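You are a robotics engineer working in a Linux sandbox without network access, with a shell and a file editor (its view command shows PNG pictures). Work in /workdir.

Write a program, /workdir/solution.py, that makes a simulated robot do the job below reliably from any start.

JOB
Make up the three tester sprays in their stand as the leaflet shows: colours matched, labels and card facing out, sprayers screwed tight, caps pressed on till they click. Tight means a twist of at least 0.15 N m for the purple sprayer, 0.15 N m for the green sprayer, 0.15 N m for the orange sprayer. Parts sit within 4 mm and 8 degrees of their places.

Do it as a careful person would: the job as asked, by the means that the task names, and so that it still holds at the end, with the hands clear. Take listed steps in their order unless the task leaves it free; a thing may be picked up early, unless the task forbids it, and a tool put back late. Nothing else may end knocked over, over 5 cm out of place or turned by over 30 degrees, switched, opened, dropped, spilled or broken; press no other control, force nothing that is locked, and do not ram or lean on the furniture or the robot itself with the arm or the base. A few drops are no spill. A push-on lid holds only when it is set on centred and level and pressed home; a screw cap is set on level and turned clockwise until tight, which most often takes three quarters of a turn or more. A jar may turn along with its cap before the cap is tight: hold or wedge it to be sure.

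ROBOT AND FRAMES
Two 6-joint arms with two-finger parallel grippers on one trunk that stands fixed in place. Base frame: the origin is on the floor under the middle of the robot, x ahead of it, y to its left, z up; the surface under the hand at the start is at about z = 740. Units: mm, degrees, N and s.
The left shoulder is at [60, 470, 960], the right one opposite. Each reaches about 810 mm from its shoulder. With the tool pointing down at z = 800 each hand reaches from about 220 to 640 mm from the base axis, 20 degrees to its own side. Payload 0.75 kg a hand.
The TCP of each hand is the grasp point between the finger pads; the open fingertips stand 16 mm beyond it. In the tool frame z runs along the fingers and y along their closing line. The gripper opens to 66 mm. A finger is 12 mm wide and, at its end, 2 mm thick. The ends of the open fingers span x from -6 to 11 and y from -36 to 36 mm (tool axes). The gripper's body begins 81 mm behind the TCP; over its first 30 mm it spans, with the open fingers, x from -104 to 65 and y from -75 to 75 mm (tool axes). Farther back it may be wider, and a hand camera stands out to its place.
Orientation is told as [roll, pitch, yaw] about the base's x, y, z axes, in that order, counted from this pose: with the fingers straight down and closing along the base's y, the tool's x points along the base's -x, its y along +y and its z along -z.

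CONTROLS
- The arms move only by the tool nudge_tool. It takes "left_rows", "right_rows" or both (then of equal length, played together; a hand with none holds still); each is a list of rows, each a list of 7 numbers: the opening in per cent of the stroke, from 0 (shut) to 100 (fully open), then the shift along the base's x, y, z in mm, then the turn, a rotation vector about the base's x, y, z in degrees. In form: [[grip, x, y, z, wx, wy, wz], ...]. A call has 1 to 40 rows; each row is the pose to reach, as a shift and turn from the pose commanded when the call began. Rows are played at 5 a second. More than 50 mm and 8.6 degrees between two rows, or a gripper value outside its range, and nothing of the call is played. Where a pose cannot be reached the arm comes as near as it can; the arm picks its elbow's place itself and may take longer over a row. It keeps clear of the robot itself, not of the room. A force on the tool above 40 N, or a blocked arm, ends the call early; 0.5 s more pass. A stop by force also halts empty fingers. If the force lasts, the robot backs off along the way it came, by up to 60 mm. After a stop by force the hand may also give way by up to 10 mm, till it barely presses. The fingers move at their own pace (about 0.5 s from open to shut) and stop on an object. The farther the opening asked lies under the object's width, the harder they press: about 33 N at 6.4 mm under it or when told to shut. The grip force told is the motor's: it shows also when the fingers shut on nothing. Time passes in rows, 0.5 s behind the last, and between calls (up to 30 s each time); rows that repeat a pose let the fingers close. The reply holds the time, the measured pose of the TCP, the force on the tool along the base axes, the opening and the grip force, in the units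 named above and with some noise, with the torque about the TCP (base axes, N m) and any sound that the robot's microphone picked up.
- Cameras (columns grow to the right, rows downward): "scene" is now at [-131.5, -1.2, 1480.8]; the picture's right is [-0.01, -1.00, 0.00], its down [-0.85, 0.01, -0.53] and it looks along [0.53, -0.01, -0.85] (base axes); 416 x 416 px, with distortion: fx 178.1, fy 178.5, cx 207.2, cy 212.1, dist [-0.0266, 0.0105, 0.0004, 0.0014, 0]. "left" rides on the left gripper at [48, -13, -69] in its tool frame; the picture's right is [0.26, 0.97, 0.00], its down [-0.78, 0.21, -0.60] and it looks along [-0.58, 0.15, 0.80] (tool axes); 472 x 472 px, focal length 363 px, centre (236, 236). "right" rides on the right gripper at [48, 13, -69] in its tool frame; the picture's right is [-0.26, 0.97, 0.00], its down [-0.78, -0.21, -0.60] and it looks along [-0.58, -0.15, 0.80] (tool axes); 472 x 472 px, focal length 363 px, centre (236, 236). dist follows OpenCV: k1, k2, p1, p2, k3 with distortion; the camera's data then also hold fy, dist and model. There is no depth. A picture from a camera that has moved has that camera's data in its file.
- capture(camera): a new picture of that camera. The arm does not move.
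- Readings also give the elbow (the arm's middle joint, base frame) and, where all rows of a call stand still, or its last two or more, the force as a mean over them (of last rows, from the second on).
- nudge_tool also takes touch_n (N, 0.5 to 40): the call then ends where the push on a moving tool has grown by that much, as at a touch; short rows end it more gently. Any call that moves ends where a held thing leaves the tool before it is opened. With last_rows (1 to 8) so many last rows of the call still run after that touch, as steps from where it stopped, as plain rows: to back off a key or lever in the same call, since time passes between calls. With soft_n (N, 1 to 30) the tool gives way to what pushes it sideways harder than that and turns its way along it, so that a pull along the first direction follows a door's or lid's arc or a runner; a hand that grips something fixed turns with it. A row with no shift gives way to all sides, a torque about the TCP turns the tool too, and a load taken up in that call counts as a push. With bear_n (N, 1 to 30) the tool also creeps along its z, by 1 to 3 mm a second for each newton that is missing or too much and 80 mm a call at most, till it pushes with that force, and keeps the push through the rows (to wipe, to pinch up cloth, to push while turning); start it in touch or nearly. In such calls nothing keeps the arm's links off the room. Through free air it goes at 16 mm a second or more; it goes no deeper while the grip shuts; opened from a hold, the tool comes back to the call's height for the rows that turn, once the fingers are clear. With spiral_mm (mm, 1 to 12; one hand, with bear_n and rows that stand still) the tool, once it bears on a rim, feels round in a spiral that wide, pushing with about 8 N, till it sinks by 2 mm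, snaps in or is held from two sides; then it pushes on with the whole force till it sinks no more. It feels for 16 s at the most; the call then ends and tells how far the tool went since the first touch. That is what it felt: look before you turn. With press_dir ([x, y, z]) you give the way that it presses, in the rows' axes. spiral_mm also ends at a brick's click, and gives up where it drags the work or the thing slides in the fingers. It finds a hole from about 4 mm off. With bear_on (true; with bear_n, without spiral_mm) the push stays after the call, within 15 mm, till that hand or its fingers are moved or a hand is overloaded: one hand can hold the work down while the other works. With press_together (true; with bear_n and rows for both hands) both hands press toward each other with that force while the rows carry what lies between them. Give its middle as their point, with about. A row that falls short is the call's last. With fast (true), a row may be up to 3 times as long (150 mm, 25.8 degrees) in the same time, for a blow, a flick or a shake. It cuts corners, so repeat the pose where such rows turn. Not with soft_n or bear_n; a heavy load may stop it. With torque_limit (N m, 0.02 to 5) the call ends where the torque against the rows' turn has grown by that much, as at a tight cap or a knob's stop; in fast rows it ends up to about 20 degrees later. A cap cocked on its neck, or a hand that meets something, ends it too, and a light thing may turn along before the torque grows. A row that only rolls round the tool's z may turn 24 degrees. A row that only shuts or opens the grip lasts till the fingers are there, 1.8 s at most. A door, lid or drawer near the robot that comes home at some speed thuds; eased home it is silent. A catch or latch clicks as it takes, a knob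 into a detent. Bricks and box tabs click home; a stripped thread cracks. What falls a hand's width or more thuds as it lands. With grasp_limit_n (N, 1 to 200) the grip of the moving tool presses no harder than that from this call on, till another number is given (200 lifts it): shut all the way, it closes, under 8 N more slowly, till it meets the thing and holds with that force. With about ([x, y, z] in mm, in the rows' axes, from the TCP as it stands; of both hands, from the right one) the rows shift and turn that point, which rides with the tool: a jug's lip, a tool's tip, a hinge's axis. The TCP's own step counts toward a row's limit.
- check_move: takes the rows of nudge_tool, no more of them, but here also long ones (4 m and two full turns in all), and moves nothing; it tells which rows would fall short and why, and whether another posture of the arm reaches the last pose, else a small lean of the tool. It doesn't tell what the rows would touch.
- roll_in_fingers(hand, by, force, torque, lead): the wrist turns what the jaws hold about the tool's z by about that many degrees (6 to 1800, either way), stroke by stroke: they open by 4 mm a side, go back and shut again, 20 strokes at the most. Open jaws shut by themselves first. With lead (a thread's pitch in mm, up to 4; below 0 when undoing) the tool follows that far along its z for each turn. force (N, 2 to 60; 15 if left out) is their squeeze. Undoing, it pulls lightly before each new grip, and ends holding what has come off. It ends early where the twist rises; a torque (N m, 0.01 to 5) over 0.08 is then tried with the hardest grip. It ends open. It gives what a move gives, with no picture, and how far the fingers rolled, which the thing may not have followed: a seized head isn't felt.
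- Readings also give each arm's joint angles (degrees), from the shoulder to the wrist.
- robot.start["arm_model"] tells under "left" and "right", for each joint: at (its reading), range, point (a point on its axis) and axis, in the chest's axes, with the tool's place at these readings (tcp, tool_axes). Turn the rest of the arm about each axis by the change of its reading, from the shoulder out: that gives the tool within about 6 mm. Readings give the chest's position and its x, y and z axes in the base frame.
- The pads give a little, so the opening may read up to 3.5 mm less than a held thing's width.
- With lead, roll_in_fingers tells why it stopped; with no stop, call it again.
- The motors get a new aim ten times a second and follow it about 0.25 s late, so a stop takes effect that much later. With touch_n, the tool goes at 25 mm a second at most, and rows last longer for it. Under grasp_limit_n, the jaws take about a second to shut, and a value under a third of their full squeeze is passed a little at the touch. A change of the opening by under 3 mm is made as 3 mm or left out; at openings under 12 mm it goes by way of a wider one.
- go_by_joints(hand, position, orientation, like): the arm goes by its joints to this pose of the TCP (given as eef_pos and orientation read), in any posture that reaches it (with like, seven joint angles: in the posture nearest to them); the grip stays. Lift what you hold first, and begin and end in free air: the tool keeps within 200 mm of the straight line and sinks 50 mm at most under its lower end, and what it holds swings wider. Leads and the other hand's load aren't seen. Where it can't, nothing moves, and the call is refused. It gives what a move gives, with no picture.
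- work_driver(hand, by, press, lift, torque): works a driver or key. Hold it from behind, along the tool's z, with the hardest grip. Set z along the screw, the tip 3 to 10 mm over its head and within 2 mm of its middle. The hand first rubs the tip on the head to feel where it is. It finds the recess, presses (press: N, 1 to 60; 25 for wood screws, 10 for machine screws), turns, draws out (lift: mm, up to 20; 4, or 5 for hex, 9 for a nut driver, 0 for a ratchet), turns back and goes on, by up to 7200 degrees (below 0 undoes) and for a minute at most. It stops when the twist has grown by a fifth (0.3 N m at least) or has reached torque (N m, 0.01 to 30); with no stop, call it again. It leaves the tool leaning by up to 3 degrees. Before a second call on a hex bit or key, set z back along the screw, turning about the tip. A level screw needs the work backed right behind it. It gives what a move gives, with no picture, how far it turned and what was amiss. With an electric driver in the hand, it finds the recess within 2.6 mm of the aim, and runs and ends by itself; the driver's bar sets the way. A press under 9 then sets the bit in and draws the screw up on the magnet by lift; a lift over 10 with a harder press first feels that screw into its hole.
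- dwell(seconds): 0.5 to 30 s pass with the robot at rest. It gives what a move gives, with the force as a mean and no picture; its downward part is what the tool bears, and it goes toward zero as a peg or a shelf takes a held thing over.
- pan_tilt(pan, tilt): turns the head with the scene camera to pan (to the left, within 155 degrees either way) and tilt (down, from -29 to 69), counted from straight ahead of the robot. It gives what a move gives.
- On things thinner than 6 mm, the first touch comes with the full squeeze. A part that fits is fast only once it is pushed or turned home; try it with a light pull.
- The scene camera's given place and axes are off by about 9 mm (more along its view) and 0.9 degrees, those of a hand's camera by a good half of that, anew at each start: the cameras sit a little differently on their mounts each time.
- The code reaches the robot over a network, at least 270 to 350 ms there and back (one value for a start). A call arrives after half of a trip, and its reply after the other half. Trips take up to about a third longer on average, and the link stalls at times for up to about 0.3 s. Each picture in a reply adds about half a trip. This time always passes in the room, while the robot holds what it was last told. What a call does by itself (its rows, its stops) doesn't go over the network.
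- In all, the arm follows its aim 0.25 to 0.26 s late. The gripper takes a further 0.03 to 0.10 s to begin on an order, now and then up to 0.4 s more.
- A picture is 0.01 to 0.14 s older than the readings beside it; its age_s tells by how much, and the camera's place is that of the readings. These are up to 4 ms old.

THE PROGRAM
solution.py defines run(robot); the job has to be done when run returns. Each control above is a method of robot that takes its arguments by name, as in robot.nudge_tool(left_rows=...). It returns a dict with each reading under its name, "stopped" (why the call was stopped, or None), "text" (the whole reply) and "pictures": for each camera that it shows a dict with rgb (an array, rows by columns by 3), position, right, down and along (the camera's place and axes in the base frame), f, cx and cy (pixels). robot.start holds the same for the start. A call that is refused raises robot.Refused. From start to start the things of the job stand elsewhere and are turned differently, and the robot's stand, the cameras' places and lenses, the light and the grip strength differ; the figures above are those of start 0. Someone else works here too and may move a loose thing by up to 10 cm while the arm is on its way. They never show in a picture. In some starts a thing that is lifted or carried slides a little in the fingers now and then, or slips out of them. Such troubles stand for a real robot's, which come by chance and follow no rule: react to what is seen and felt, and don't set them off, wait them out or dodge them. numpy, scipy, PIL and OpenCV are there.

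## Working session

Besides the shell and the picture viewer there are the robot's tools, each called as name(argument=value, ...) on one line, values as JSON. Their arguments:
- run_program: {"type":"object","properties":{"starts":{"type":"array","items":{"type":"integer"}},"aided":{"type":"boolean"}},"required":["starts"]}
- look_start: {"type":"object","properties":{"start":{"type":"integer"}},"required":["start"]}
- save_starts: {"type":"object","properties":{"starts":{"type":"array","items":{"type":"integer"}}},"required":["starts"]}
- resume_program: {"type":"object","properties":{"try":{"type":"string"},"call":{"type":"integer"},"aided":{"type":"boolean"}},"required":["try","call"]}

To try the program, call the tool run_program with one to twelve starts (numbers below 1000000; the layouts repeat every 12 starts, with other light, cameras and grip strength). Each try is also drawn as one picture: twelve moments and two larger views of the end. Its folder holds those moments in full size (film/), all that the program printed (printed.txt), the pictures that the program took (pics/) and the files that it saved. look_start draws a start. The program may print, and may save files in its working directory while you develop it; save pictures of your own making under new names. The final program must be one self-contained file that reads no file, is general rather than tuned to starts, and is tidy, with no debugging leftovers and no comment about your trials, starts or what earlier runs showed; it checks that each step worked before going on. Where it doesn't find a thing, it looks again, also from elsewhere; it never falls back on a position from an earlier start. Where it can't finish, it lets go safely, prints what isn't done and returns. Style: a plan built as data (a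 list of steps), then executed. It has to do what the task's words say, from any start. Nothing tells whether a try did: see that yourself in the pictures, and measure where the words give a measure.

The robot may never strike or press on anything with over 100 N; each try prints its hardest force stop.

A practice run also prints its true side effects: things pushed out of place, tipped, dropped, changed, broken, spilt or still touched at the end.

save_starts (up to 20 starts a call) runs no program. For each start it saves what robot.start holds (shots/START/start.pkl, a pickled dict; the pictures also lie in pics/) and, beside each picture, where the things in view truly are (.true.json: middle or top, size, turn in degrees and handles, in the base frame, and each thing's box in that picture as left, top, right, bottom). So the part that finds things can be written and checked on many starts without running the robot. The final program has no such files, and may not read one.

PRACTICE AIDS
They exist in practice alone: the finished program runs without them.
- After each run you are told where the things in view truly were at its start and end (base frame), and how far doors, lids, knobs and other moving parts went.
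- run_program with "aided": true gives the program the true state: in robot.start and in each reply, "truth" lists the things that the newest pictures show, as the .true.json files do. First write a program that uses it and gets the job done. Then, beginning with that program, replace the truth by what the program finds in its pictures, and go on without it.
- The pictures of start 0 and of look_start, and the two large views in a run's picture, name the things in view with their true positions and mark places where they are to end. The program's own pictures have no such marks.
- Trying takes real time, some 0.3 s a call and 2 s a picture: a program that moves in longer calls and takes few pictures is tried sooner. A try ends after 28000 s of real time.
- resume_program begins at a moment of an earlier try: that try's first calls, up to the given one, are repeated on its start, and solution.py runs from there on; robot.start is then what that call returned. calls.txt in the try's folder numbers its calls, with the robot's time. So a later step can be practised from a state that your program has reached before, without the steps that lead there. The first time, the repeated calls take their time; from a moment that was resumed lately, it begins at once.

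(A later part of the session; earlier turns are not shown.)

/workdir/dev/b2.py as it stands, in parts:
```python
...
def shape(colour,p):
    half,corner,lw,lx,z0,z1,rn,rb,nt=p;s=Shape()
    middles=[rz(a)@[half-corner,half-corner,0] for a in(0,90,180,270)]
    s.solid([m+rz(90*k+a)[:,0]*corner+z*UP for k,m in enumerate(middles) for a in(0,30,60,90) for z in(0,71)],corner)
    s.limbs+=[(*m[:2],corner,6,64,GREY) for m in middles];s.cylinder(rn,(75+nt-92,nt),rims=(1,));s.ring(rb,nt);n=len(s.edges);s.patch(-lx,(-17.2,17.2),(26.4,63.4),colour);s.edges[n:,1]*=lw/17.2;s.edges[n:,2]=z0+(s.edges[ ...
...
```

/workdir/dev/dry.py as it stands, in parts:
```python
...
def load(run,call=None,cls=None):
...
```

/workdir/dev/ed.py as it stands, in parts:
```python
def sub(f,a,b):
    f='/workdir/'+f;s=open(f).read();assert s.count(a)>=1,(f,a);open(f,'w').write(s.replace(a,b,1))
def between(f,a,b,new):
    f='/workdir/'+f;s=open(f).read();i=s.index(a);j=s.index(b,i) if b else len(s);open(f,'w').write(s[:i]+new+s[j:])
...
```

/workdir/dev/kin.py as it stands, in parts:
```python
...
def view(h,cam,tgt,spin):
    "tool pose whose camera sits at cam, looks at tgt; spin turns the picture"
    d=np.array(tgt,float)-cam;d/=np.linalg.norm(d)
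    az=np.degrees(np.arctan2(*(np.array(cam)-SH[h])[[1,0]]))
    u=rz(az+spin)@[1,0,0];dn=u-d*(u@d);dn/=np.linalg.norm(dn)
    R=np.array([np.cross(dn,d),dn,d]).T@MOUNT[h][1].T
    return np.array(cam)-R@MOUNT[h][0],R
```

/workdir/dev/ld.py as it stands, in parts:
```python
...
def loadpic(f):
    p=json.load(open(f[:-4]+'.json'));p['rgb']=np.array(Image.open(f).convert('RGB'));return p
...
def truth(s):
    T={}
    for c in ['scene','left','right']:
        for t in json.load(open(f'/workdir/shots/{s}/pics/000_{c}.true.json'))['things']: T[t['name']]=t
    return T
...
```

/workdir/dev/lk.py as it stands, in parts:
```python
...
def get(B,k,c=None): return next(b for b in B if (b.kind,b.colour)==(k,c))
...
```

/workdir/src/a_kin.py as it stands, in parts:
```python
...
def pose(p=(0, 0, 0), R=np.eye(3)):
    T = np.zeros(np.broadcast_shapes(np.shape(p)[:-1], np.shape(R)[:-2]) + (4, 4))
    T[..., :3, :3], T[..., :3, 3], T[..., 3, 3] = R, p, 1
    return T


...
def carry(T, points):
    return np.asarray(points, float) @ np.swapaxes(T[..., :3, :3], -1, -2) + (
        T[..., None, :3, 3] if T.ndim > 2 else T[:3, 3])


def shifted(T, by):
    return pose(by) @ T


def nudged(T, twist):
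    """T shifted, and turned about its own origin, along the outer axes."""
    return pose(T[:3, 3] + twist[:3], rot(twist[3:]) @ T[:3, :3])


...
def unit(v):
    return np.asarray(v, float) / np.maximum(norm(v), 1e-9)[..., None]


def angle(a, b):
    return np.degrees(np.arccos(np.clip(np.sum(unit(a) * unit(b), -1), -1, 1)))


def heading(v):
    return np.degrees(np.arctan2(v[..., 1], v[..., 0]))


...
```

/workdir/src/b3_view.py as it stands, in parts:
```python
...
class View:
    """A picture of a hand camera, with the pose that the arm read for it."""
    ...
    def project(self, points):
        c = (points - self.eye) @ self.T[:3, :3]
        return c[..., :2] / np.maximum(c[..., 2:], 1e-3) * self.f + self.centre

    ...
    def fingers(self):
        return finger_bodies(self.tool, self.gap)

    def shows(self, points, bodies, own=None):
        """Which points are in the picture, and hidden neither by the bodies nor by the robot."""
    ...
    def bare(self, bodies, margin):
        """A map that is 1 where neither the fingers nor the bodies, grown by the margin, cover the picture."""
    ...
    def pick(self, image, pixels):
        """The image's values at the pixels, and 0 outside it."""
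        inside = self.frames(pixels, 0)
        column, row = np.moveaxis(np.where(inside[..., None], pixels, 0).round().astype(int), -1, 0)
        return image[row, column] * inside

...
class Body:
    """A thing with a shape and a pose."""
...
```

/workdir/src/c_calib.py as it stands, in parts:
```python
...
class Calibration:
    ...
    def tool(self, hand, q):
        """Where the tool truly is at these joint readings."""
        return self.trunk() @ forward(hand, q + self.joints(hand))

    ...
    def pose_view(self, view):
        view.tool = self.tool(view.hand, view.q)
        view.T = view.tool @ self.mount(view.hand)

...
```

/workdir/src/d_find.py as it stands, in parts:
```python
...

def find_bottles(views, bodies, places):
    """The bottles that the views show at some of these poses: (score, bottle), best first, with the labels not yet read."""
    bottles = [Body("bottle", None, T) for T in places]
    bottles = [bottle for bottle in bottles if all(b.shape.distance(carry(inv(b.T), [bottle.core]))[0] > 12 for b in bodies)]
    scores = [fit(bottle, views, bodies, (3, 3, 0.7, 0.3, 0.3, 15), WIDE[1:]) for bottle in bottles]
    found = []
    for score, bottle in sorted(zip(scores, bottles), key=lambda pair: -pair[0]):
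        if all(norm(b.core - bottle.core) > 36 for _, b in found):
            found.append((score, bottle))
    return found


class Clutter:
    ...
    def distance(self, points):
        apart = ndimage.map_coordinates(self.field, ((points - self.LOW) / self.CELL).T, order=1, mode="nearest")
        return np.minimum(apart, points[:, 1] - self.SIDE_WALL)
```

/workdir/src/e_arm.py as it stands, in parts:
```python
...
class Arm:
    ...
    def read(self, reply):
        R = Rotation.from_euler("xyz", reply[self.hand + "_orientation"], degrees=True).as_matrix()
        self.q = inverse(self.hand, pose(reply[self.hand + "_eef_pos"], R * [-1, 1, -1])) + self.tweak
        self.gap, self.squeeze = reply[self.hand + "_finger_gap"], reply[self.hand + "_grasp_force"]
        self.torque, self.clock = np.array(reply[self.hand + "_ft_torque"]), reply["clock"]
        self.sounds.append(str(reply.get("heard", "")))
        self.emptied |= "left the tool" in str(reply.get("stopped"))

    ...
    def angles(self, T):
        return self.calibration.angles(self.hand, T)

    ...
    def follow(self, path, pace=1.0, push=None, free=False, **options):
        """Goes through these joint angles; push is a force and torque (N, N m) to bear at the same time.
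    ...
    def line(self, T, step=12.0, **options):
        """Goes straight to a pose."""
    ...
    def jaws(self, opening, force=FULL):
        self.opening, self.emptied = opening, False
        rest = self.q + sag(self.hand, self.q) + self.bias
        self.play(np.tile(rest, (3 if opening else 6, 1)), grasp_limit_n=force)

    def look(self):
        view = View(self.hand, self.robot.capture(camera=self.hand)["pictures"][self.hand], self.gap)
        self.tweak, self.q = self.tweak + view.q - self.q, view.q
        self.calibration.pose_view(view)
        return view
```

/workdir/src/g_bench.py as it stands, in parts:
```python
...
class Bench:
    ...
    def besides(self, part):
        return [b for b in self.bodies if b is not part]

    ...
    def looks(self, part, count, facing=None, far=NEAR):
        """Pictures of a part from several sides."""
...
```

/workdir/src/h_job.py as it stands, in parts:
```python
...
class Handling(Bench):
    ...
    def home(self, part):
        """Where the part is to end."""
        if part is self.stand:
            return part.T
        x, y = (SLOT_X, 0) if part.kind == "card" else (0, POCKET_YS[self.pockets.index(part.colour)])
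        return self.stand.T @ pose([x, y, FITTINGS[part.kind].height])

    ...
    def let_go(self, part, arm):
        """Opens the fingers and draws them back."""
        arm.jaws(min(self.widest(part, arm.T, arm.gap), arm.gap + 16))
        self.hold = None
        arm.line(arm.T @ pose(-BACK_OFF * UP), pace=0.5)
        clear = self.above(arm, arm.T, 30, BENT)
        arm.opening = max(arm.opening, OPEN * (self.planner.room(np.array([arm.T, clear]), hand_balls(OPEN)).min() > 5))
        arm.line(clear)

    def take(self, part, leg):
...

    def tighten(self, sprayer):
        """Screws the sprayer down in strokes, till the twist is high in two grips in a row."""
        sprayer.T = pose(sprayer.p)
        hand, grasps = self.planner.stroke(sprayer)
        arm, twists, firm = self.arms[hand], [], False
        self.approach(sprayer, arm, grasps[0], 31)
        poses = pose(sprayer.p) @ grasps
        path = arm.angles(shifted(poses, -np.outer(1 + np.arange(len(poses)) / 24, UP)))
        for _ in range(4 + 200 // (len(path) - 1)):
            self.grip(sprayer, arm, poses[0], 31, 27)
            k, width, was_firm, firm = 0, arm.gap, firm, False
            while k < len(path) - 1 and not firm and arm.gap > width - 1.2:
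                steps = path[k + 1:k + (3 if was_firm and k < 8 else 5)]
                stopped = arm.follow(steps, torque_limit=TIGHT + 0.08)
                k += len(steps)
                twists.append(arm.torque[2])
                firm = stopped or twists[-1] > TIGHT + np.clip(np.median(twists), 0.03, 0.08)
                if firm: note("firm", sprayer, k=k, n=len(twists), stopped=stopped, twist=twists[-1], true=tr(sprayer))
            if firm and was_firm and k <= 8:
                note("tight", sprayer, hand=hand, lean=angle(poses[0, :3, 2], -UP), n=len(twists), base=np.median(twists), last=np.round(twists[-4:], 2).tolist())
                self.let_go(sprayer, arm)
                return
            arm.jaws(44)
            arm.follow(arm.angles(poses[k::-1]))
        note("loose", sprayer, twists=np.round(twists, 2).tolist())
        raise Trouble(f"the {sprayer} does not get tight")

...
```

```bash
cd /workdir && cat dev/ed.py && sed -n 1,60p dev/dry.py && cat dev/ld.py && sed -n '/^class Edges/,$p' src/b3_view.py
```

```text
def sub(f,a,b):
    f='/workdir/'+f;s=open(f).read();assert s.count(a)>=1,(f,a);open(f,'w').write(s.replace(a,b,1))
def between(f,a,b,new):
    f='/workdir/'+f;s=open(f).read();i=s.index(a);j=s.index(b,i) if b else len(s);open(f,'w').write(s[:i]+new+s[j:])
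A,B1,B2,B3,C,D,E,F,G,H,I=['src/'+n+'.py' for n in 'a_kin b1_shape b2_models b3_view c_calib d_find e_arm f_plan g_bench h_job i_plan'.split()]
exec(open('/workdir/dev/lk.py').read().split("if __name__")[0])
import traceback
OUT=[]
def note(what,part=None,**k):
    if what=='last resort': OUT.append(f"LR{k['cost']:.1f}{k['hand']}")
    if what=='route': OUT.append(f"{str(part)[0]}{part.kind[:3]}:{k['cost']:.0f}{k['hand'][0]}{k['lean']:.0f}"+('' if k['to'][2]>TABLE+5 and abs(k['to'][2]-755)>4 else '>'))
def snap(t): pass
def tr(p): pass
class Fake:
    start={h+k:v for h in HANDS for k,v in(('_orientation',[0,0,0]),('_eef_pos',[300,0,1000]),('_finger_gap',66),('_grasp_force',0),('_ft_force',[0,0,0]),('_ft_torque',[0,0,0]))};start['text']='';start['clock']=0;Refused=KeyError
def load(run,call=None,cls=None):
    D=pickle.load(open(f'/workdir/dev/sv/{run}.pkl' if call is None else f'/workdir/runs/{run}/log.pkl','rb'));S=[s for s in D['snaps'].values() if call in(None,s['call'])][0]
    j=(cls or Dry)(Fake);c=j.calibration;c.x=np.array(S['x']);j.bodies[:]=[Body(k,col,np.array(T)) for k,col,T in S['bodies']];j.stand=j.bodies[0];j.pockets=S['pockets']
    C=Clutter.__new__(Clutter);C.field=D['field'].astype(float);j.planner=Planner(c,j.bodies,C)
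    for a in j.arms.values(): a.q=PARKED.copy()
    j.truth={}
    for e in D['log'][:S['call']+1]:
        for t in e[2].get('truth') or []:
            if t['name'] in NAMES: j.truth[NAMES[t['name']]]=t
    return j
class Dry(Job):
    def take(s,part,leg): s.hold=Hold(s.arms[leg.hand],part,leg.first if leg.last is None else leg.last);s.hold.width=leg.width
    def put(s,place,wanted,final=0): s.hold.part.T=place;s.hold=None
    def set_aside(s): h=s.hold;s.put(*s.planner.best_rest(h.part,h.arm.hand,h.grasp,h.width),None)
    def screw(s,k,c): p=s.place(k,c);h,g=s.planner.stroke(p);OUT.append(f'T{h[0]}{5*len(g)-5}')
    def click(s,k,c): s.planner.poke(s.place(k,c))
    def can_put(s,*a): return True
    def inspect(s,*a): pass
    def recover(s): s.doubted.clear()
    def park(s,a): pass
    def identify(s,b):
        (k,c),t=min(((n,t) for n,t in s.truth.items() if n[0]=='bottle'),key=lambda x:norm(b.middle-x[1]['centre']));b.colour=c;b.shape=SHAPES[k,c];b.T=pose(b.p,truepose(t)[:3,:3])
    def search(s,k,c): s.bodies.append(Body(k,c,truepose(s.truth[k,c])))
if __name__=='__main__':
  for st in sys.argv[2:]:
    j=load(f'019_start{st}');L=int(st)%12
    if sys.argv[1]=='see':
        o=[]
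        for n,t in j.truth.items():
            b=j.get(*n)
            if b is None: o.append(f'MISSING {n} {t["centre"]}');continue
            e=norm(b.middle-t['centre']);a=abs(angle(b.axis,UP)-t['tilt']);y=abs(wrap(heading(b.T[:3,0])-90-t['yaw'])) if n[0] in('bottle','card') else 0
            if e>6.5 or a>7 or y>7: o.append(f'{b} off {e:.0f} {a:.0f} {y:.0f}')
        print(L,len(j.bodies),[str(b) for b in j.bodies if b.colour is None][1:],j.pockets,o)
    else:
        OUT.clear();t=time.time();ATTEMPTS=2;u=j.work(PLAN);print(L,'%.0fs'%(time.time()-t),' '.join(OUT),u,flush=True)
import glob,json,pickle,os,sys,time
os.environ.setdefault('OMP_NUM_THREADS','1')
from PIL import Image
for _f in sorted(glob.glob('/workdir/src/*.py')): exec(compile(open(_f).read(),_f,'exec'))
np.set_printoptions(precision=2,suppress=True,linewidth=200)
if 'View' not in globals():
  class View:
    def __init__(s,hand,pic,gap=66):
        s.hand=hand;s.rgb=pic['rgb'];s.f=pic['f'];s.centre=np.array([pic['cx'],pic['cy']])-.5
        s.T=pose(pic['position'],Rotation.from_matrix(np.transpose([pic['right'],pic['down'],pic['along']])).as_matrix())
        s.q=inverse(hand,s.T@inv(MOUNT[hand]))
def loadpic(f):
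    p=json.load(open(f[:-4]+'.json'));p['rgb']=np.array(Image.open(f).convert('RGB'));return p
def loadviews(run,skip0=True):
    V=[]
    for f in sorted(glob.glob(run+'/pics/*.png'),key=lambda f:int(os.path.basename(f).split('_')[0])):
        h=f[:-4].split('_')[-1]
        if h=='scene' or (skip0 and '/000_' in f): continue
        v=View(h,loadpic(f),66);v.name=os.path.basename(f)[:-4];V.append(v)
    return V
def truth(s):
    T={}
    for c in ['scene','left','right']:
        for t in json.load(open(f'/workdir/shots/{s}/pics/000_{c}.true.json'))['things']: T[t['name']]=t
    return T
def readq(o,h): return inverse(h,pose(o[h+'_eef_pos'],Rotation.from_euler('xyz',o[h+'_orientation'],degrees=True).as_matrix()@np.diag([-1,1,-1])))
def loadrun(run):
    "views of a recorded run, with gap, truth and call number"
    L=pickle.load(open(run+'/log.pkl','rb'));V=loadviews(run);k=0;last=L[0][2]
    for i,(n,kw,o,t) in enumerate(L):
        if 'left_finger_gap' in o:last=o
        if n=='capture' and kw['camera']!='scene':
            v=V[k];k+=1;v.gap=last[v.hand+'_finger_gap'];v.truth=o.get('truth');v.call=i
    return L,V
def draw(view,bodies,k=2,fingers=True):
    im=cv2.resize((255*np.clip(view.rgb/190.,0,1)**.7).astype(np.uint8),None,fx=k,fy=k,interpolation=cv2.INTER_CUBIC)
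    for b in bodies+(view.fingers() if fingers else []):
        e=Edges(b,view,bodies if b.kind!='finger' else []);e.locate()
        for p in e.pixels: cv2.circle(im,(int((p[0]+.5)*k*8-4),int((p[1]+.5)*k*8-4)),7,(0,255,255),-1,cv2.LINE_AA,3)
    return np.ascontiguousarray(im[::-1,::-1])
def sheet(rows,out='/workdir/m.png'):
    W=max(sum(i.shape[1] for i in r) for r in rows);H=sum(max(i.shape[0] for i in r) for r in rows);M=np.zeros((H,W,3),np.uint8);y=0
    for r in rows:
        x=0
        for i in r: M[y:y+i.shape[0],x:x+i.shape[1]]=i;x+=i.shape[1]
        y+=max(i.shape[0] for i in r)
    Image.fromarray(M).save(out)
NAMES={**{b+' tester bottle':('bottle',i) for i,b in enumerate(('lavender','lime','sandal'))},'tester card':('card',None),
 **{c+n:(k,i) for i,c in enumerate(COLOURS) for n,k in((' scent cartridge','cartridge'),(' sprayer','sprayer'),(' spray cap','cap'))}}
def truepose(t):
    k=NAMES[t['name']][0];mid={'bottle':46,'cartridge':22,'sprayer':-6.8,'cap':12.5,'card':27.5}[k]
    R=rz(t['yaw']+90) if k in('bottle','card') and t['tilt']<10 else rz(t['yaw'])@ry(t['tilt'])
    return pose(np.array(t['centre'])-R[:,2]*mid,R)
class Edges:
    """A body's edges in one view, matched with the steps that the picture has near them."""

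    def __init__(self, body, view, others):
        self.body, self.view = body, view
        edges = body.shape.outline(carry(inv(body.T), view.eye))
        others = [b for b in others if b is not body]
        self.shown = view.shows(carry(body.T, edges[:, :3]), [body] + others, body.shape)
        self.local = edges[self.shown]

    def locate(self):
        """Places the edges in the picture."""
        view, T = self.view, self.body.T
        self.local = self.body.shape.outline(carry(inv(T), view.eye))[self.shown]
        self.points = carry(T, self.local[:, :3])
        self.pixels = view.project(self.points)
        self.tangent = unit(view.project(self.points + 0.1 * self.local[:, 3:6] @ T[:3, :3].T) - self.pixels)
        self.normal = self.tangent[:, ::-1] * [1, -1]

    def steps(self, reach):
        """How steep the picture is across each edge, within reach pixels to either side."""
        self.locate()
        self.across = np.arange(-reach - 1, reach + 1.01, 0.5)
        grid = (self.pixels[:, None, None] + self.across[:, None, None] * self.normal[:, None, None]
                + np.array([-1.5, 0, 1.5])[:, None] * self.tangent[:, None, None])
        profile = np.zeros(grid.shape[:2])
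        for channel in np.unique(self.local[:, 6]):
            rows = self.local[:, 6] == channel
            profile[rows] = self.view.sample(grid[rows], int(channel)).mean(2)
        self.across = self.across[2:-2]
        return abs(profile[:, 4:] - profile[:, :-4])

    def match(self, reach):
        steep = self.steps(reach + 1)
        peak = (steep[:, 1:-1] >= steep[:, :-2]) & (steep[:, 1:-1] > steep[:, 2:])
        worth = peak * np.minimum(steep[:, 1:-1], 0.25) * np.exp(-(self.across[1:-1] / (0.8 * reach)) ** 2)
        rows, k = np.arange(len(steep)), worth.argmax(1) + 1
        before, top, after = (steep[rows, k + d] for d in (-1, 0, 1))
        place = self.across[k] + 0.25 * np.clip((after - before) / np.maximum(2 * top - before - after, 1e-6), -1, 1)
        self.found = self.pixels + place[:, None] * self.normal
        self.trust = peak.any(1) * np.clip((top - 0.025) / 0.12, 0, 1)

    def misses(self):
        """Pixels between the edges and their matches, and their change with a twist of the body."""
        self.locate()
        view = self.view
        c = (self.points - view.eye) @ view.T[:3, :3]
        slope = np.c_[self.normal, -np.sum(self.normal * c[:, :2], 1) / c[:, 2]] @ view.T[:3, :3].T * view.f / c[:, 2:]
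        return np.sum((self.pixels - self.found) * self.normal, 1), slope

    def twist_rows(self, slope, origin):
        return np.c_[slope, np.radians(np.cross(self.points - origin, slope))]

    def weights(self, miss, reach):
        """Weak and stray matches count little, and no single view counts without bound."""
        weight = self.trust / (1 + (miss / (0.5 * reach)) ** 2) ** 2
        return 4 * weight / (1 + weight.sum() / 60)

    def agreement(self):
        """For each edge point, how clearly the picture has a step right there (0 to 1)."""
        self.match(3)
        return self.trust * np.exp(-(self.misses()[0] / 1.3) ** 2)


def fit_together(guesses, views, others, reaches, play=0.0):
    """Moves bodies till their edges lie on those in the views, and tells how well each then agrees.

    guesses pairs each body with how far it may be off: six figures, or a 6 x 6 information matrix.
    The views after the first may be off by play.
    """
    bodies, starts = zip(*((body, body.T) for body, _ in guesses))
    eyes, first = [view.T for view in views], 6 * len(bodies)
    info = block_diag(*(np.diag(np.power(s, -2.0)) if np.ndim(s) == 1 else s for _, s in guesses),
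                      np.diag(np.repeat([1e-3] + [play + 1e-3] * (len(views) - 1), 3) ** -2))
    x = np.zeros(len(info))
    for step, reach in enumerate(reaches):
        if step % 2 == 0:
            seen = [(i, k, Edges(body, view, others)) for i, body in enumerate(bodies) for k, view in enumerate(views)]
            seen = [(i, k, edges) for i, k, edges in seen if len(edges.local) >= 8]
        for _, _, edges in seen:
            edges.match(reach)
        for _ in range(2):
            H, g = info.copy(), info @ x
            for i, k, edges in seen:
                miss, slope = edges.misses()
                rows, weight = np.zeros((len(miss), len(x))), edges.weights(miss, reach)
                rows[:, 6 * i:6 * i + 6] = edges.twist_rows(slope, bodies[i].p)
                rows[:, first + 3 * k:first + 3 * k + 3] = -slope
                H += rows.T @ (rows * weight[:, None])
                g += rows.T @ (weight * miss)
            x -= np.linalg.solve(H, g)
            for body, start, twist in zip(bodies, starts, x[:first].reshape(-1, 6)):
                body.T = nudged(start, twist)
            for view, eye, shift in zip(views, eyes, x[first:].reshape(-1, 3)):
                view.T = shifted(eye, shift)
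    agreements = [[edges.agreement() for i, _, edges in seen if bodies[i] is body] for body in bodies]
    for view, eye in zip(views, eyes):
        view.T = eye
    return [np.concatenate(agreement).mean() if agreement else 0.0 for agreement in agreements]


def fit(body, views, others, spread, reaches=(6, 4, 2.5, 2), play=0.0):
    return fit_together([(body, spread)], views, others, reaches, play)[0]
```

```bash
cd /workdir && cp -r src bak/src_before_030 && python3 - <<'E'
exec(open('dev/ed.py').read())
sub(H,'''        self.hold = None
        arm.line(arm.T @ pose(-BACK_OFF * UP), pace=0.5)
''','''        self.hold = None
        self.draw_back(arm)

    def draw_back(self, arm):
        arm.line(arm.T @ pose(-BACK_OFF * UP), pace=0.5)
''')
sub(H,'''        """Opens the fingers and draws them back."""
''','''        """Opens the fingers and takes them away."""
''')
sub(H,'''    def tighten(self, sprayer):
''','''    def clings(self, sprayer, view):
        """Whether the view shows the sprayer leaning toward one of the open fingers."""
        across, seat = unit(view.tool[:3, 1] * [1, 1, 0]), pose([*sprayer.p[:2], self.home(sprayer)[2, 3] + 1])
        ways = [sprayer.at(nudged(seat, lean * np.r_[1.4 * across, np.cross(UP, across)])) for lean in (0, -4, 4)]
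        scores = [fit(way, [view], self.besides(sprayer), (1, 1, 1.5, 1, 1, 1), WIDE[1:]) for way in ways]
        note("clings", scores=np.round(scores, 2).tolist(), aside=[round((way.p - seat[:3, 3]) @ across, 1) for way in ways])
        return abs((ways[np.argmax(scores)].p - seat[:3, 3]) @ across) > 2.5

    def open_on_collar(self, sprayer, arm):
        """Opens the fingers. A collar that clings to one of them comes free when they shut gently and open again."""
        arm.jaws(44)
        for _ in range(3):
            if not self.clings(sprayer, self.look(arm)):
                return
            arm.jaws(0, 12)
            arm.jaws(44)

    def tighten(self, sprayer):
''')
between(H,'''            if firm and was_firm and k <= 8:''','''            arm.follow(arm.angles(poses[k::-1]))''','''            self.open_on_collar(sprayer, arm)
            if firm and was_firm and k <= 8:
                note("tight", sprayer, hand=hand, lean=angle(poses[0, :3, 2], -UP), n=len(twists), base=np.median(twists), last=np.round(twists[-4:], 2).tolist())
                self.draw_back(arm)
                return
''')
E
cat > /tmp/t1.py <<'E'
exec(open('/workdir/dev/dry.py').read().split("if __name__")[0])
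def note(what,part=None,**k): print(what,k)
j=load('029_start155',705,Job)
L=looks('029_start155');sp=j.get('sprayer',1);sp.T=get(L[695].bodies,'sprayer',1).T
for f in('030_start155/pics/751','031_start155/pics/751'):
    v=View('right',loadpic(f'/workdir/runs/{f}_right.png'),45.1);j.calibration.pose_view(v)
    p0=sp.T
    for d in([0,0,0],[1.5,0,0],[-1.5,0,0],[0,1.5,0],[0,-1.5,0]):
        sp.T=shifted(p0,d);print(f,d,j.clings(sp,v))
    sp.T=p0
E
python3 /tmp/t1.py
```

```text
Traceback (most recent call last):
  File "/tmp/t1.py", line 1, in <module>
    exec(open('/workdir/dev/dry.py').read().split("if __name__")[0])
    ~~~~^^^^^^^^^^^^^^^^^^^^^^^^^^^^^^^^^^^^^^^^^^^^^^^^^^^^^^^^^^^^
  File "<string>", line 1
    exec(open('/workdir/dev/lk.py').read().split("
                                                 ^
SyntaxError: unterminated string literal (detected at line 1)
```

```bash
cd /workdir && sed -i '1s/.*/exec(open("\/workdir\/dev\/dry.py").read().split("\\nif __name__")[0])/' /tmp/t1.py && python3 /tmp/t1.py
```

```text
clings {'scores': [0.59, 0.06, 0.11], 'aside': [np.float64(1.6), np.float64(-6.3), np.float64(4.8)]}
030_start155/pics/751 [0, 0, 0] False
clings {'scores': [0.17, 0.04, 0.09], 'aside': [np.float64(1.0), np.float64(-5.5), np.float64(6.0)]}
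030_start155/pics/751 [1.5, 0, 0] False
clings {'scores': [0.59, 0.09, 0.1], 'aside': [np.float64(0.2), np.float64(-3.6), np.float64(4.0)]}
030_start155/pics/751 [-1.5, 0, 0] False
clings {'scores': [0.21, 0.07, 0.12], 'aside': [np.float64(0.1), np.float64(-5.5), np.float64(5.2)]}
030_start155/pics/751 [0, 1.5, 0] False
clings {'scores': [0.59, 0.08, 0.08], 'aside': [np.float64(1.4), np.float64(-6.0), np.float64(5.1)]}
030_start155/pics/751 [0, -1.5, 0] False
clings {'scores': [0.06, 0.59, 0.11], 'aside': [np.float64(-0.9), np.float64(-5.1), np.float64(5.4)]}
031_start155/pics/751 [0, 0, 0] True
clings {'scores': [0.05, 0.5, 0.07], 'aside': [np.float64(0.2), np.float64(-3.8), np.float64(5.7)]}
031_start155/pics/751 [1.5, 0, 0] True
clings {'scores': [0.08, 0.12, 0.09], 'aside': [np.float64(0.4), np.float64(-5.9), np.float64(5.2)]}
031_start155/pics/751 [-1.5, 0, 0] True
clings {'scores': [0.06, 0.13, 0.12], 'aside': [np.float64(0.0), np.float64(-6.3), np.float64(6.1)]}
031_start155/pics/751 [0, 1.5, 0] True
clings {'scores': [0.05, 0.59, 0.08], 'aside': [np.float64(-0.5), np.float64(-5.4), np.float64(5.7)]}
031_start155/pics/751 [0, -1.5, 0] True
```

```bash
cd /workdir && python3 - <<'E'
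exec(open('dev/ed.py').read())
sub(H,'(1, 1, 1.5, 1, 1, 1), WIDE[1:]) for way in ways]','(2, 2, 2, 1, 1, 1), (20, *WIDE)) for way in ways]')
sub(H,'aside=[round((way.p - seat[:3, 3]) @ across, 1) for way in ways]','aside=np.round([(way.p - seat[:3, 3]) @ across for way in ways], 1).tolist()')
E
python3 /tmp/t1.py | paste - -
```

```text
clings {'scores': [0.59, 0.11, 0.15], 'aside': [1.7, -1.7, 1.6]}	030_start155/pics/751 [0, 0, 0] False
clings {'scores': [0.59, 0.11, 0.15], 'aside': [3.1, -0.3, 3.0]}	030_start155/pics/751 [1.5, 0, 0] True
clings {'scores': [0.59, 0.07, 0.11], 'aside': [0.2, -0.4, 0.3]}	030_start155/pics/751 [-1.5, 0, 0] False
clings {'scores': [0.59, 0.1, 0.07], 'aside': [1.9, -1.1, 3.1]}	030_start155/pics/751 [0, 1.5, 0] False
clings {'scores': [0.59, 0.11, 0.11], 'aside': [1.4, 1.2, 1.6]}	030_start155/pics/751 [0, -1.5, 0] False
clings {'scores': [0.18, 0.59, 0.1], 'aside': [-4.7, -5.1, 5.9]}	031_start155/pics/751 [0, 0, 0] True
clings {'scores': [0.15, 0.59, 0.1], 'aside': [-3.6, -3.6, 7.4]}	031_start155/pics/751 [1.5, 0, 0] True
clings {'scores': [0.09, 0.59, 0.11], 'aside': [-1.8, -6.6, 4.3]}	031_start155/pics/751 [-1.5, 0, 0] True
clings {'scores': [0.18, 0.39, 0.12], 'aside': [-4.4, -4.6, 6.5]}	031_start155/pics/751 [0, 1.5, 0] True
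clings {'scores': [0.13, 0.59, 0.11], 'aside': [-5.2, -5.4, 6.5]}	031_start155/pics/751 [0, -1.5, 0] True
```

```bash
cd /workdir && python3 - <<'E'
exec(open("/workdir/dev/lk.py").read().split("if __name__")[0])
L=looks('028_start141');print(L.calls[30:110])
E
python3 dev/lk.py 4 028_start141:230,232,235,238,240,243,246 2>&1 | tail -1
```

```text
[66, 68, 73, 77, 87, 89, 91, 93, 95, 98, 100, 103, 107, 109, 111, 115, 118, 121, 123, 130, 133, 134, 139, 140, 145, 146, 150, 151, 154, 156, 161, 165, 175, 177, 179, 181, 183, 186, 189, 192, 194, 198, 200, 202, 207, 209, 215, 219, 230, 233, 235, 237, 240, 243, 246, 249, 251, 257, 261, 262, 267, 268, 277, 278, 282, 283, 287, 289, 291, 295, 298, 300, 310, 312, 314, 316, 318, 321, 324, 326]
ValueError: 232 is not in list
```

```bash
cd /workdir && python3 - <<'E'
exec(open('dev/ed.py').read())
sub(H,'return abs((ways[np.argmax(scores)].p - seat[:3, 3]) @ across) > 2.5','return np.argmax(scores) > 0')
sub(H,'self.home(sprayer)[2, 3] + 1])','self.home(sprayer)[2, 3] + 1.5])')
E
python3 /tmp/t1.py | paste - - | awk '{print $NF}' | xargs; python3 dev/lk.py 4 028_start141:230,233,235,237,240,243,246,300 2>&1 | tail -1
```

```text
False False False False False True True True True True
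```

View /workdir/m.png

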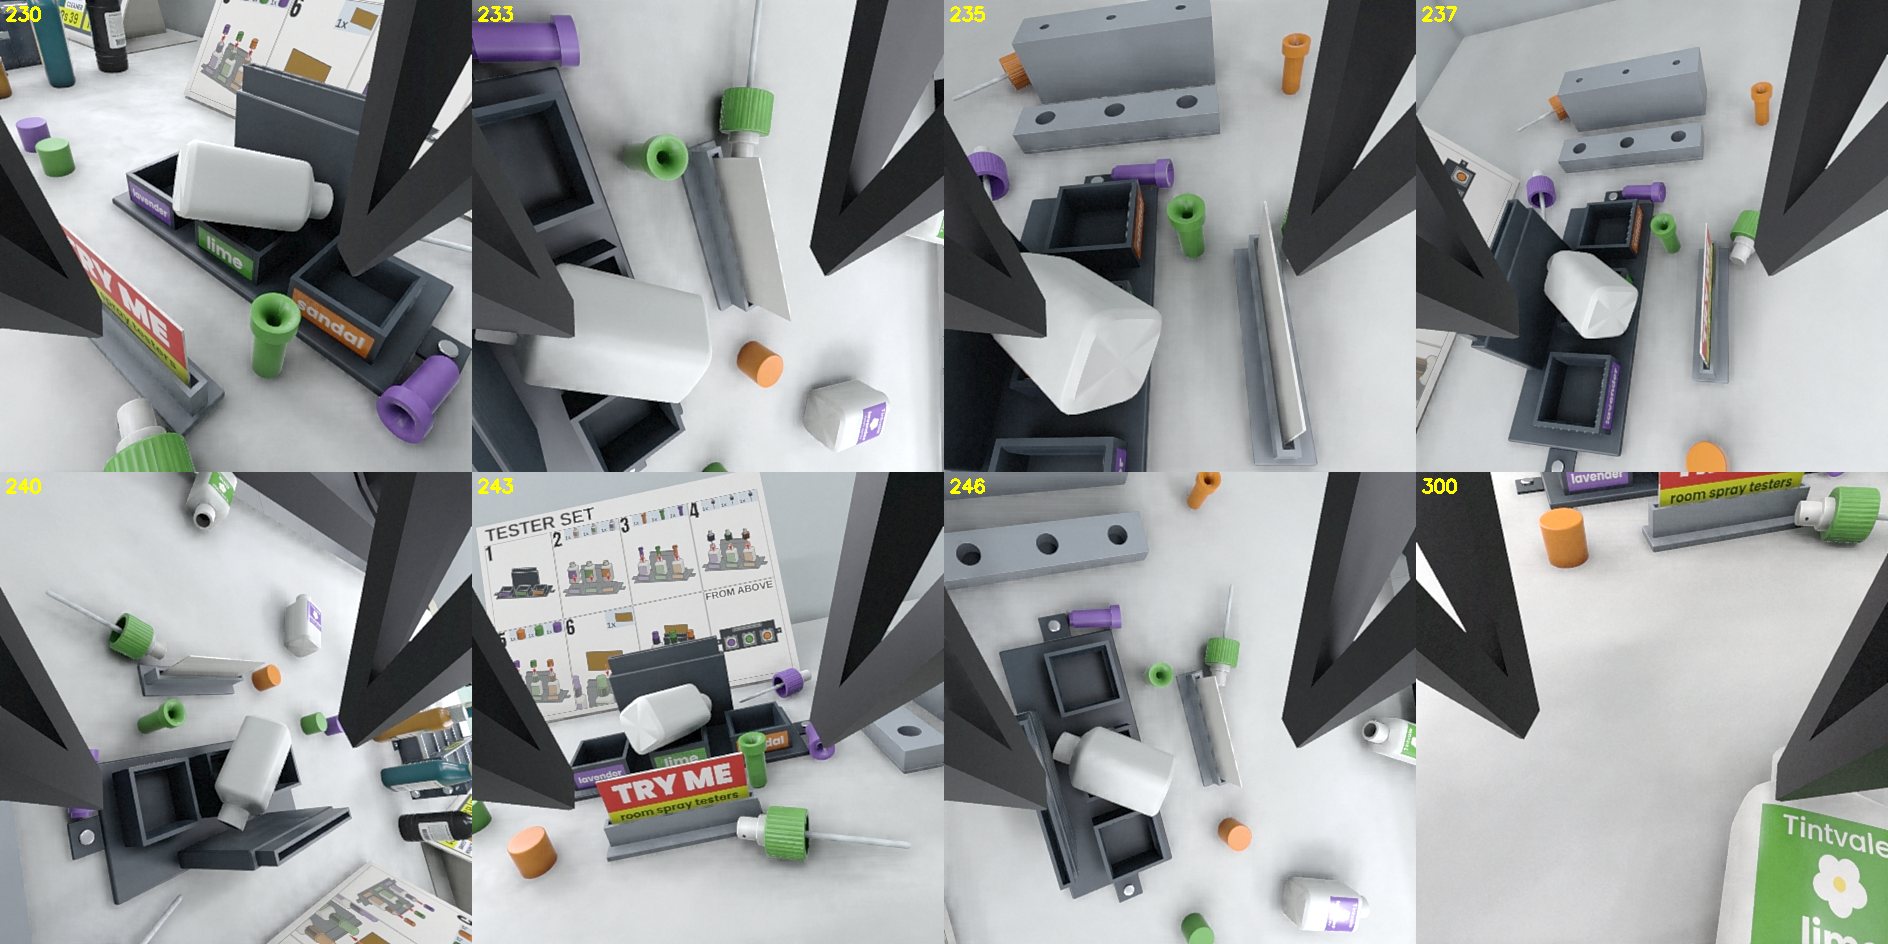

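```bash
cd /workdir && sed -n '1,/^class Edges/p' src/b3_view.py; grep -n "orange\|sandal" runs/028_start141/out.txt | tail -3; python3 - <<'E'
exec(open("/workdir/dev/lk.py").read().split("if __name__")[0])
L=looks('028_start141');print(L.calls[110:150]);print(L[246].truth[('bottle',2)])
E
```

```text
# ---------------------------------------------------------------- pictures

class View:
    """A picture of a hand camera, with the pose that the arm read for it."""

    def __init__(self, hand, picture, gap):
        self.hand, self.gap, self.rgb = hand, gap, picture["rgb"]
        self.f, self.centre = picture["f"], np.array([picture["cx"], picture["cy"]]) - 0.5
        axes = np.transpose([picture["right"], picture["down"], picture["along"]])
        self.T = pose(picture["position"], Rotation.from_matrix(axes).as_matrix())
        self.tool = self.T @ inv(MOUNT[hand])
        self.q = inverse(hand, self.tool)
        self.channels, self.hues, self.tints, self.bold = split_colours(self.rgb)
        self.other_arm = []

    @property
    def eye(self):
        return self.T[:3, 3]

    def project(self, points):
        c = (points - self.eye) @ self.T[:3, :3]
        return c[..., :2] / np.maximum(c[..., 2:], 1e-3) * self.f + self.centre

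    def rays(self, pixels):
        flat = (np.asarray(pixels, float) - self.centre) / self.f
        return unit(np.concatenate([flat, np.ones_like(flat[..., :1])], -1) @ self.T[:3, :3].T)

    def frames(self, pixels, margin=4):
        return ((pixels > margin) & (pixels < np.array(self.rgb.shape[1::-1]) - 1 - margin)).all(-1)

    def fingers(self):
        return finger_bodies(self.tool, self.gap)

    def shows(self, points, bodies, own=None):
        """Which points are in the picture, and hidden neither by the bodies nor by the robot."""
        shown = self.frames(self.project(points))
        for body in self.fingers() + self.other_arm + bodies:
            if shown.any() and body.may_hide(points[shown], self.eye):
                back, grow = inv(body.T), -0.25 if body.shape is own else 0.8
                shown[shown] = ~body.shape.hides(carry(back, points[shown]), carry(back, self.eye), grow)
        return shown

    def clear(self):
        """A map that is 1 where the fingers leave the view free."""
        size = self.rgb.shape[1::-1]
        coarse = np.stack(np.meshgrid(*(np.arange(3.5, n, 8) for n in size)), -1)
        free = np.ones(coarse.shape[:2], bool)
        for finger in self.fingers():
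            back = inv(finger.T)
            far = carry(back, self.eye + 300 * self.rays(coarse).reshape(-1, 3))
            free &= ~finger.shape.hides(far, carry(back, self.eye), 1.5).reshape(free.shape)
        return cv2.resize(free.astype(np.uint8), size, interpolation=cv2.INTER_NEAREST)

    def bare(self, bodies, margin):
        """A map that is 1 where neither the fingers nor the bodies, grown by the margin, cover the picture."""
        bare = self.clear.copy()
        for body, block in ((body, block) for body in bodies for block in body.shape.blocks):
            corners = carry(body.T, block[:3] + (block[3:6] + margin) * list(itertools.product((-1, 1), repeat=3)))
            if ((corners - self.eye) @ self.T[:3, 2]).min() > 10:
                cv2.fillConvexPoly(bare, cv2.convexHull(self.project(corners).astype(np.int32)), 0)
        return bare

    def pick(self, image, pixels):
        """The image's values at the pixels, and 0 outside it."""
        inside = self.frames(pixels, 0)
        column, row = np.moveaxis(np.where(inside[..., None], pixels, 0).round().astype(int), -1, 0)
        return image[row, column] * inside

    def sample(self, pixels, channel):
        return ndimage.map_coordinates(self.channels[channel], [pixels[..., 1], pixels[..., 0]], float, 1, "nearest") / 1000


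def split_colours(rgb):
    """Channels purple, green, orange, grey, red in thousandths of the table's brightness; maps of strong and of pale hues."""
    smooth = cv2.GaussianBlur(rgb.astype(np.float32), (0, 0), 0.7)
    light = smooth.mean(2)
    pale = smooth[(light > np.percentile(light, 60)) & (np.ptp(smooth, axis=2) < 0.45 * light)]
    white = np.median(pale, axis=0) if len(pale) else np.full(3, light.max())
    r, g, b = np.moveaxis(smooth / white, 2, 0)
    grey = np.sqrt((r + g + b) / 3 + 0.02) * 1.6
    channels = (1000 * np.array([1.6 * (b - g), 1.6 * (g - b), r - b, grey, 1.2 * (r - g)])).astype(np.int16)
    hue, purity, value = np.moveaxis(cv2.cvtColor(np.dstack([r, g, b]).astype(np.float32), cv2.COLOR_RGB2HSV), 2, 0)
    hues, tints = np.full((2,) + light.shape, GREY, np.uint8)
    for channel, middle, spread, least in ((0, 266, 24, 0.27), (1, 102, 25, 0.33), (2, 26, 12, 0.48), (RED, 358, 12, 0.5)):
        alike = (abs(wrap(hue - middle)) < spread) & (purity * value > 0.1)
        hues[alike & (purity > least)] = tints[alike & (purity > least * 0.45)] = channel
    return channels, hues, tints, cv2.dilate(((purity > 0.3) | (value < 0.45)).astype(np.uint8), np.ones((7, 7)))


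class Body:
    """A thing with a shape and a pose."""

    def __init__(self, kind, colour, T, shape=None):
        self.kind, self.colour, self.T = kind, colour, T
        self.shape = shape or SHAPES[kind, colour]

    def __str__(self):
        return self.kind if self.colour is None else f"{COLOURS[self.colour]} {self.kind}"

    @property
    def p(self):
        return self.T[:3, 3]

    @property
    def axis(self):
        return self.T[:3, 2]

    @property
    def middle(self):
        return carry(self.T, np.mean(self.shape.bounds, 0))

    @property
    def core(self):
        """The middle of its first solid."""
        return carry(self.T, self.shape.blocks[0, :3])

    @property
    def radius(self):
        return norm(np.subtract(*self.shape.bounds)) / 2

    def may_hide(self, points, eye):
        rays, to_middle = unit(points - eye), self.middle - eye
        return bool((norm(np.cross(rays, to_middle)) < self.radius + 1).any())

    def at(self, T):
        return Body(self.kind, self.colour, T, self.shape)


def finger_bodies(tool, gap):
    return [Body("finger", None, tool @ pose([0, side * gap / 2, 0]), FINGER[side]) for side in (-1, 1)]


class Edges:
39:   [217] DROPPED orange bottle row 19/25 at [495.9, -82.5, 892.9]
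41:[219] lost orange bottle score=0.16 gap=0.00 TRUE mine-[-53.5 -38.6  95.5] tilt 105/4.9 yaw 32/-149
43:[235] locate orange bottle score=0.11 TRUE mine-[-51.1 -37.9 -16.8] tilt 105/9.1 yaw 32/-130
[328, 330, 334, 336, 338, 340, 342, 344, 346, 348, 350, 352, 354, 356, 358, 360, 362, 364, 367, 369, 371, 373, 375, 377, 380, 382, 384, 386, 388, 390, 392, 394, 397, 399, 402, 405, 407, 409, 411, 413]
{'name': 'sandal tester bottle', 'centre': [549.0, -61.0, 791.0], 'size': [41.0, 41.0, 92.0], 'yaw': 32.0, 'tilt': 105, 'foot_top_z': [752.0, 830.0]}
```

```bash
cd /workdir && python3 - <<'E'
exec(open('dev/ed.py').read())
sub(D,'''def find_bottles(views, bodies, places):
''','''def perched_bottles(views, stand, bodies, cell=6):
    """Poses at which the views may show a bottle that has fallen onto the stand, light against the dark."""
    grid = np.moveaxis(np.mgrid[-72:73:cell, -150:151:cell, 6:115:cell], 0, -1)
    cells = carry(stand.T, grid.reshape(-1, 3))
    light, dark = np.zeros((2, len(cells)))
    for view in views:
        pixels, shown = view.project(cells), view.shows(cells, bodies)
        pale = view.pick((view.channels[GREY] > 1080) | (view.tints != GREY), pixels)
        light += shown & pale & (view.pick(view.bare([stand], 0), pixels) == 0)
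        dark += shown & ~pale
    worth = ((light - 3 * dark) / (light + 3 * dark + 1)).reshape(grid.shape[:3])
    rng, inside = np.random.default_rng(0), np.moveaxis(np.mgrid[-21:22:7, -21:22:7, 2:92:8], 0, -1).reshape(-1, 3)
    inside = inside[SHAPES["bottle", None].distance(inside) < 0] - 40 * UP
    peak = np.unravel_index(ndimage.gaussian_filter(worth, 12 / cell, mode="constant").argmax(), worth.shape)
    poses = pose(grid[peak], rot(rng.normal(0, 120, (12, 200, 3))))
    for spread in 0.8 ** np.arange(14):
        indices = (carry(poses, inside) - grid[0, 0, 0]) / cell
        scores = ndimage.map_coordinates(worth, np.moveaxis(indices, -1, 0), order=1).mean(-1)
        best = poses[np.arange(len(poses)), scores.argmax(1)]
        steps = spread * rng.normal(0, (6, 6, 6, 15, 15, 15), (len(best), 60, 6)) * (np.arange(60) > 0)[:, None]
        poses = best[:, None] @ pose(steps[..., :3], rot(steps[..., 3:]))
    note("perched", scores=np.round(scores.max(1), 2).tolist())
    return list(stand.T @ best[scores.max(1) > 0.25] @ pose(-40 * UP))


def find_bottles(views, bodies, places):
''')
E
cat > /tmp/t2.py <<'E'
exec(open("/workdir/dev/dry.py").read().split("\nif __name__")[0])
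def note(what,part=None,**k): print(what,k)
L=looks('028_start141');t=L[246].truth[('bottle',2)];print(t['centre'],t['yaw'],t['tilt'])
for calls in([230,233,235,237,240,243,246],[c for c in L.calls if 331<c<402]):
    V=[L[c] for c in calls];B=[b for b in V[-1].bodies if not(b.kind=='bottle' and b.colour!=0)];t0=time.time()
    P=perched_bottles(V,B[0],B);print(len(V),time.time()-t0)
    for T in P:
        b=Body('bottle',None,T);m=b.middle;s=fit(b,V,B,ANYHOW,WIDE);print(m,'->',b.middle,heading(b.axis).round(),angle(b.axis,UP).round(),round(s,2))
    print(time.time()-t0)
E
python3 /tmp/t2.py
```

```text
[549.0, -61.0, 791.0] 32.0 105Traceback (most recent call last):
  File "/tmp/t2.py", line 6, in <module>
    P=perched_bottles(V,B[0],B);print(len(V),time.time()-t0)
  File "/workdir/src/d_find.py", line 295, in perched_bottles
    poses = pose(grid[peak], rot(rng.normal(0, 120, (12, 200, 3))))
                             ~~~^^^^^^^^^^^^^^^^^^^^^^^^^^^^^^^^^^
  File "/workdir/src/a_kin.py", line 55, in rot
    return Rotation.from_rotvec(vector, degrees=True).as_matrix()
           ~~~~~~~~~~~~~~~~~~~~^^^^^^^^^^^^^^^^^^^^^^
  File "scipy/spatial/transform/_rotation.pyx", line 1280, in scipy.spatial.transform._rotation.Rotation.from_rotvec
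ValueError: Expected `rot_vec` to have shape (3,) or (N, 3), got (12, 200, 3)
```

```bash
cd /workdir && python3 - <<'E'
exec(open('dev/ed.py').read())
sub(A,'''    return Rotation.from_rotvec(vector, degrees=True).as_matrix()''','''    return Rotation.from_rotvec(np.reshape(vector, (-1, 3)), degrees=True).as_matrix().reshape(*np.shape(vector), 3)''')
E
python3 /tmp/t2.py
```

```text
[549.0, -61.0, 791.0] 32.0 105
perched {'scores': [0.77, 0.75, 0.77, 0.75, 0.77, 0.77, 0.76, 0.77, 0.77, 0.77, 0.77, 0.77]}
7 1.0326805114746094
[523.12 -54.61 802.65] -> [522.51 -54.54 800.71] 148.0 66.0 0.23
[523.58 -51.94 800.81] -> [523.59 -52.3  799.98] 157.0 60.0 0.14
[523.16 -53.57 802.57] -> [522.4  -54.22 800.37] 150.0 65.0 0.22
[523.7  -51.67 801.11] -> [523.61 -52.19 799.93] 157.0 60.0 0.14
[523.22 -55.05 803.19] -> [522.88 -55.47 801.2 ] 149.0 66.0 0.22
[523.31 -55.02 802.71] -> [523.46 -53.51 799.24] 146.0 67.0 0.26
[524.7  -52.57 801.65] -> [523.4  -53.35 800.75] 150.0 64.0 0.2
[523.47 -53.33 802.27] -> [522.28 -53.33 800.5 ] 148.0 65.0 0.24
[522.82 -54.8  803.11] -> [522.53 -54.97 800.97] 149.0 66.0 0.23
[523.06 -54.97 802.91] -> [522.71 -55.26 801.16] 149.0 66.0 0.22
[523.53 -54.69 803.42] -> [522.49 -54.92 801.2 ] 149.0 66.0 0.23
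[523.   -54.87 803.46] -> [522.79 -55.4  801.19] 149.0 66.0 0.21
2.557276964187622
perched {'scores': [0.86, 0.86, 0.86, 0.86, 0.86, 0.86, 0.85, 0.86, 0.86, 0.85, 0.86, 0.86]}
32 2.0969057083129883
[541.88 -67.83 793.06] -> [544.26 -66.69 790.57] -46.0 104.0 0.74
[542.53 -67.49 792.24] -> [544.26 -66.69 790.57] -46.0 104.0 0.74
[541.93 -68.18 793.05] -> [544.26 -66.69 790.57] -46.0 104.0 0.74
[542.29 -67.93 792.85] -> [544.26 -66.69 790.57] -46.0 104.0 0.74
[542.53 -67.08 792.48] -> [544.26 -66.67 790.57] -46.0 104.0 0.74
[542.47 -67.76 792.92] -> [544.26 -66.69 790.57] -46.0 104.0 0.74
[542.42 -67.37 794.03] -> [544.54 -66.53 791.24] -46.0 105.0 0.41
[542.11 -67.53 793.14] -> [544.26 -66.69 790.57] -46.0 104.0 0.74
[542.09 -67.32 793.93] -> [544.26 -66.67 790.58] -46.0 104.0 0.74
[542.48 -67.29 792.79] -> [544.24 -66.77 791.11] -46.0 105.0 0.69
[542.14 -67.31 792.77] -> [544.26 -66.69 790.57] -46.0 104.0 0.74
[542.04 -68.   793.48] -> [544.26 -66.69 790.57] -46.0 104.0 0.74
5.705661773681641
```

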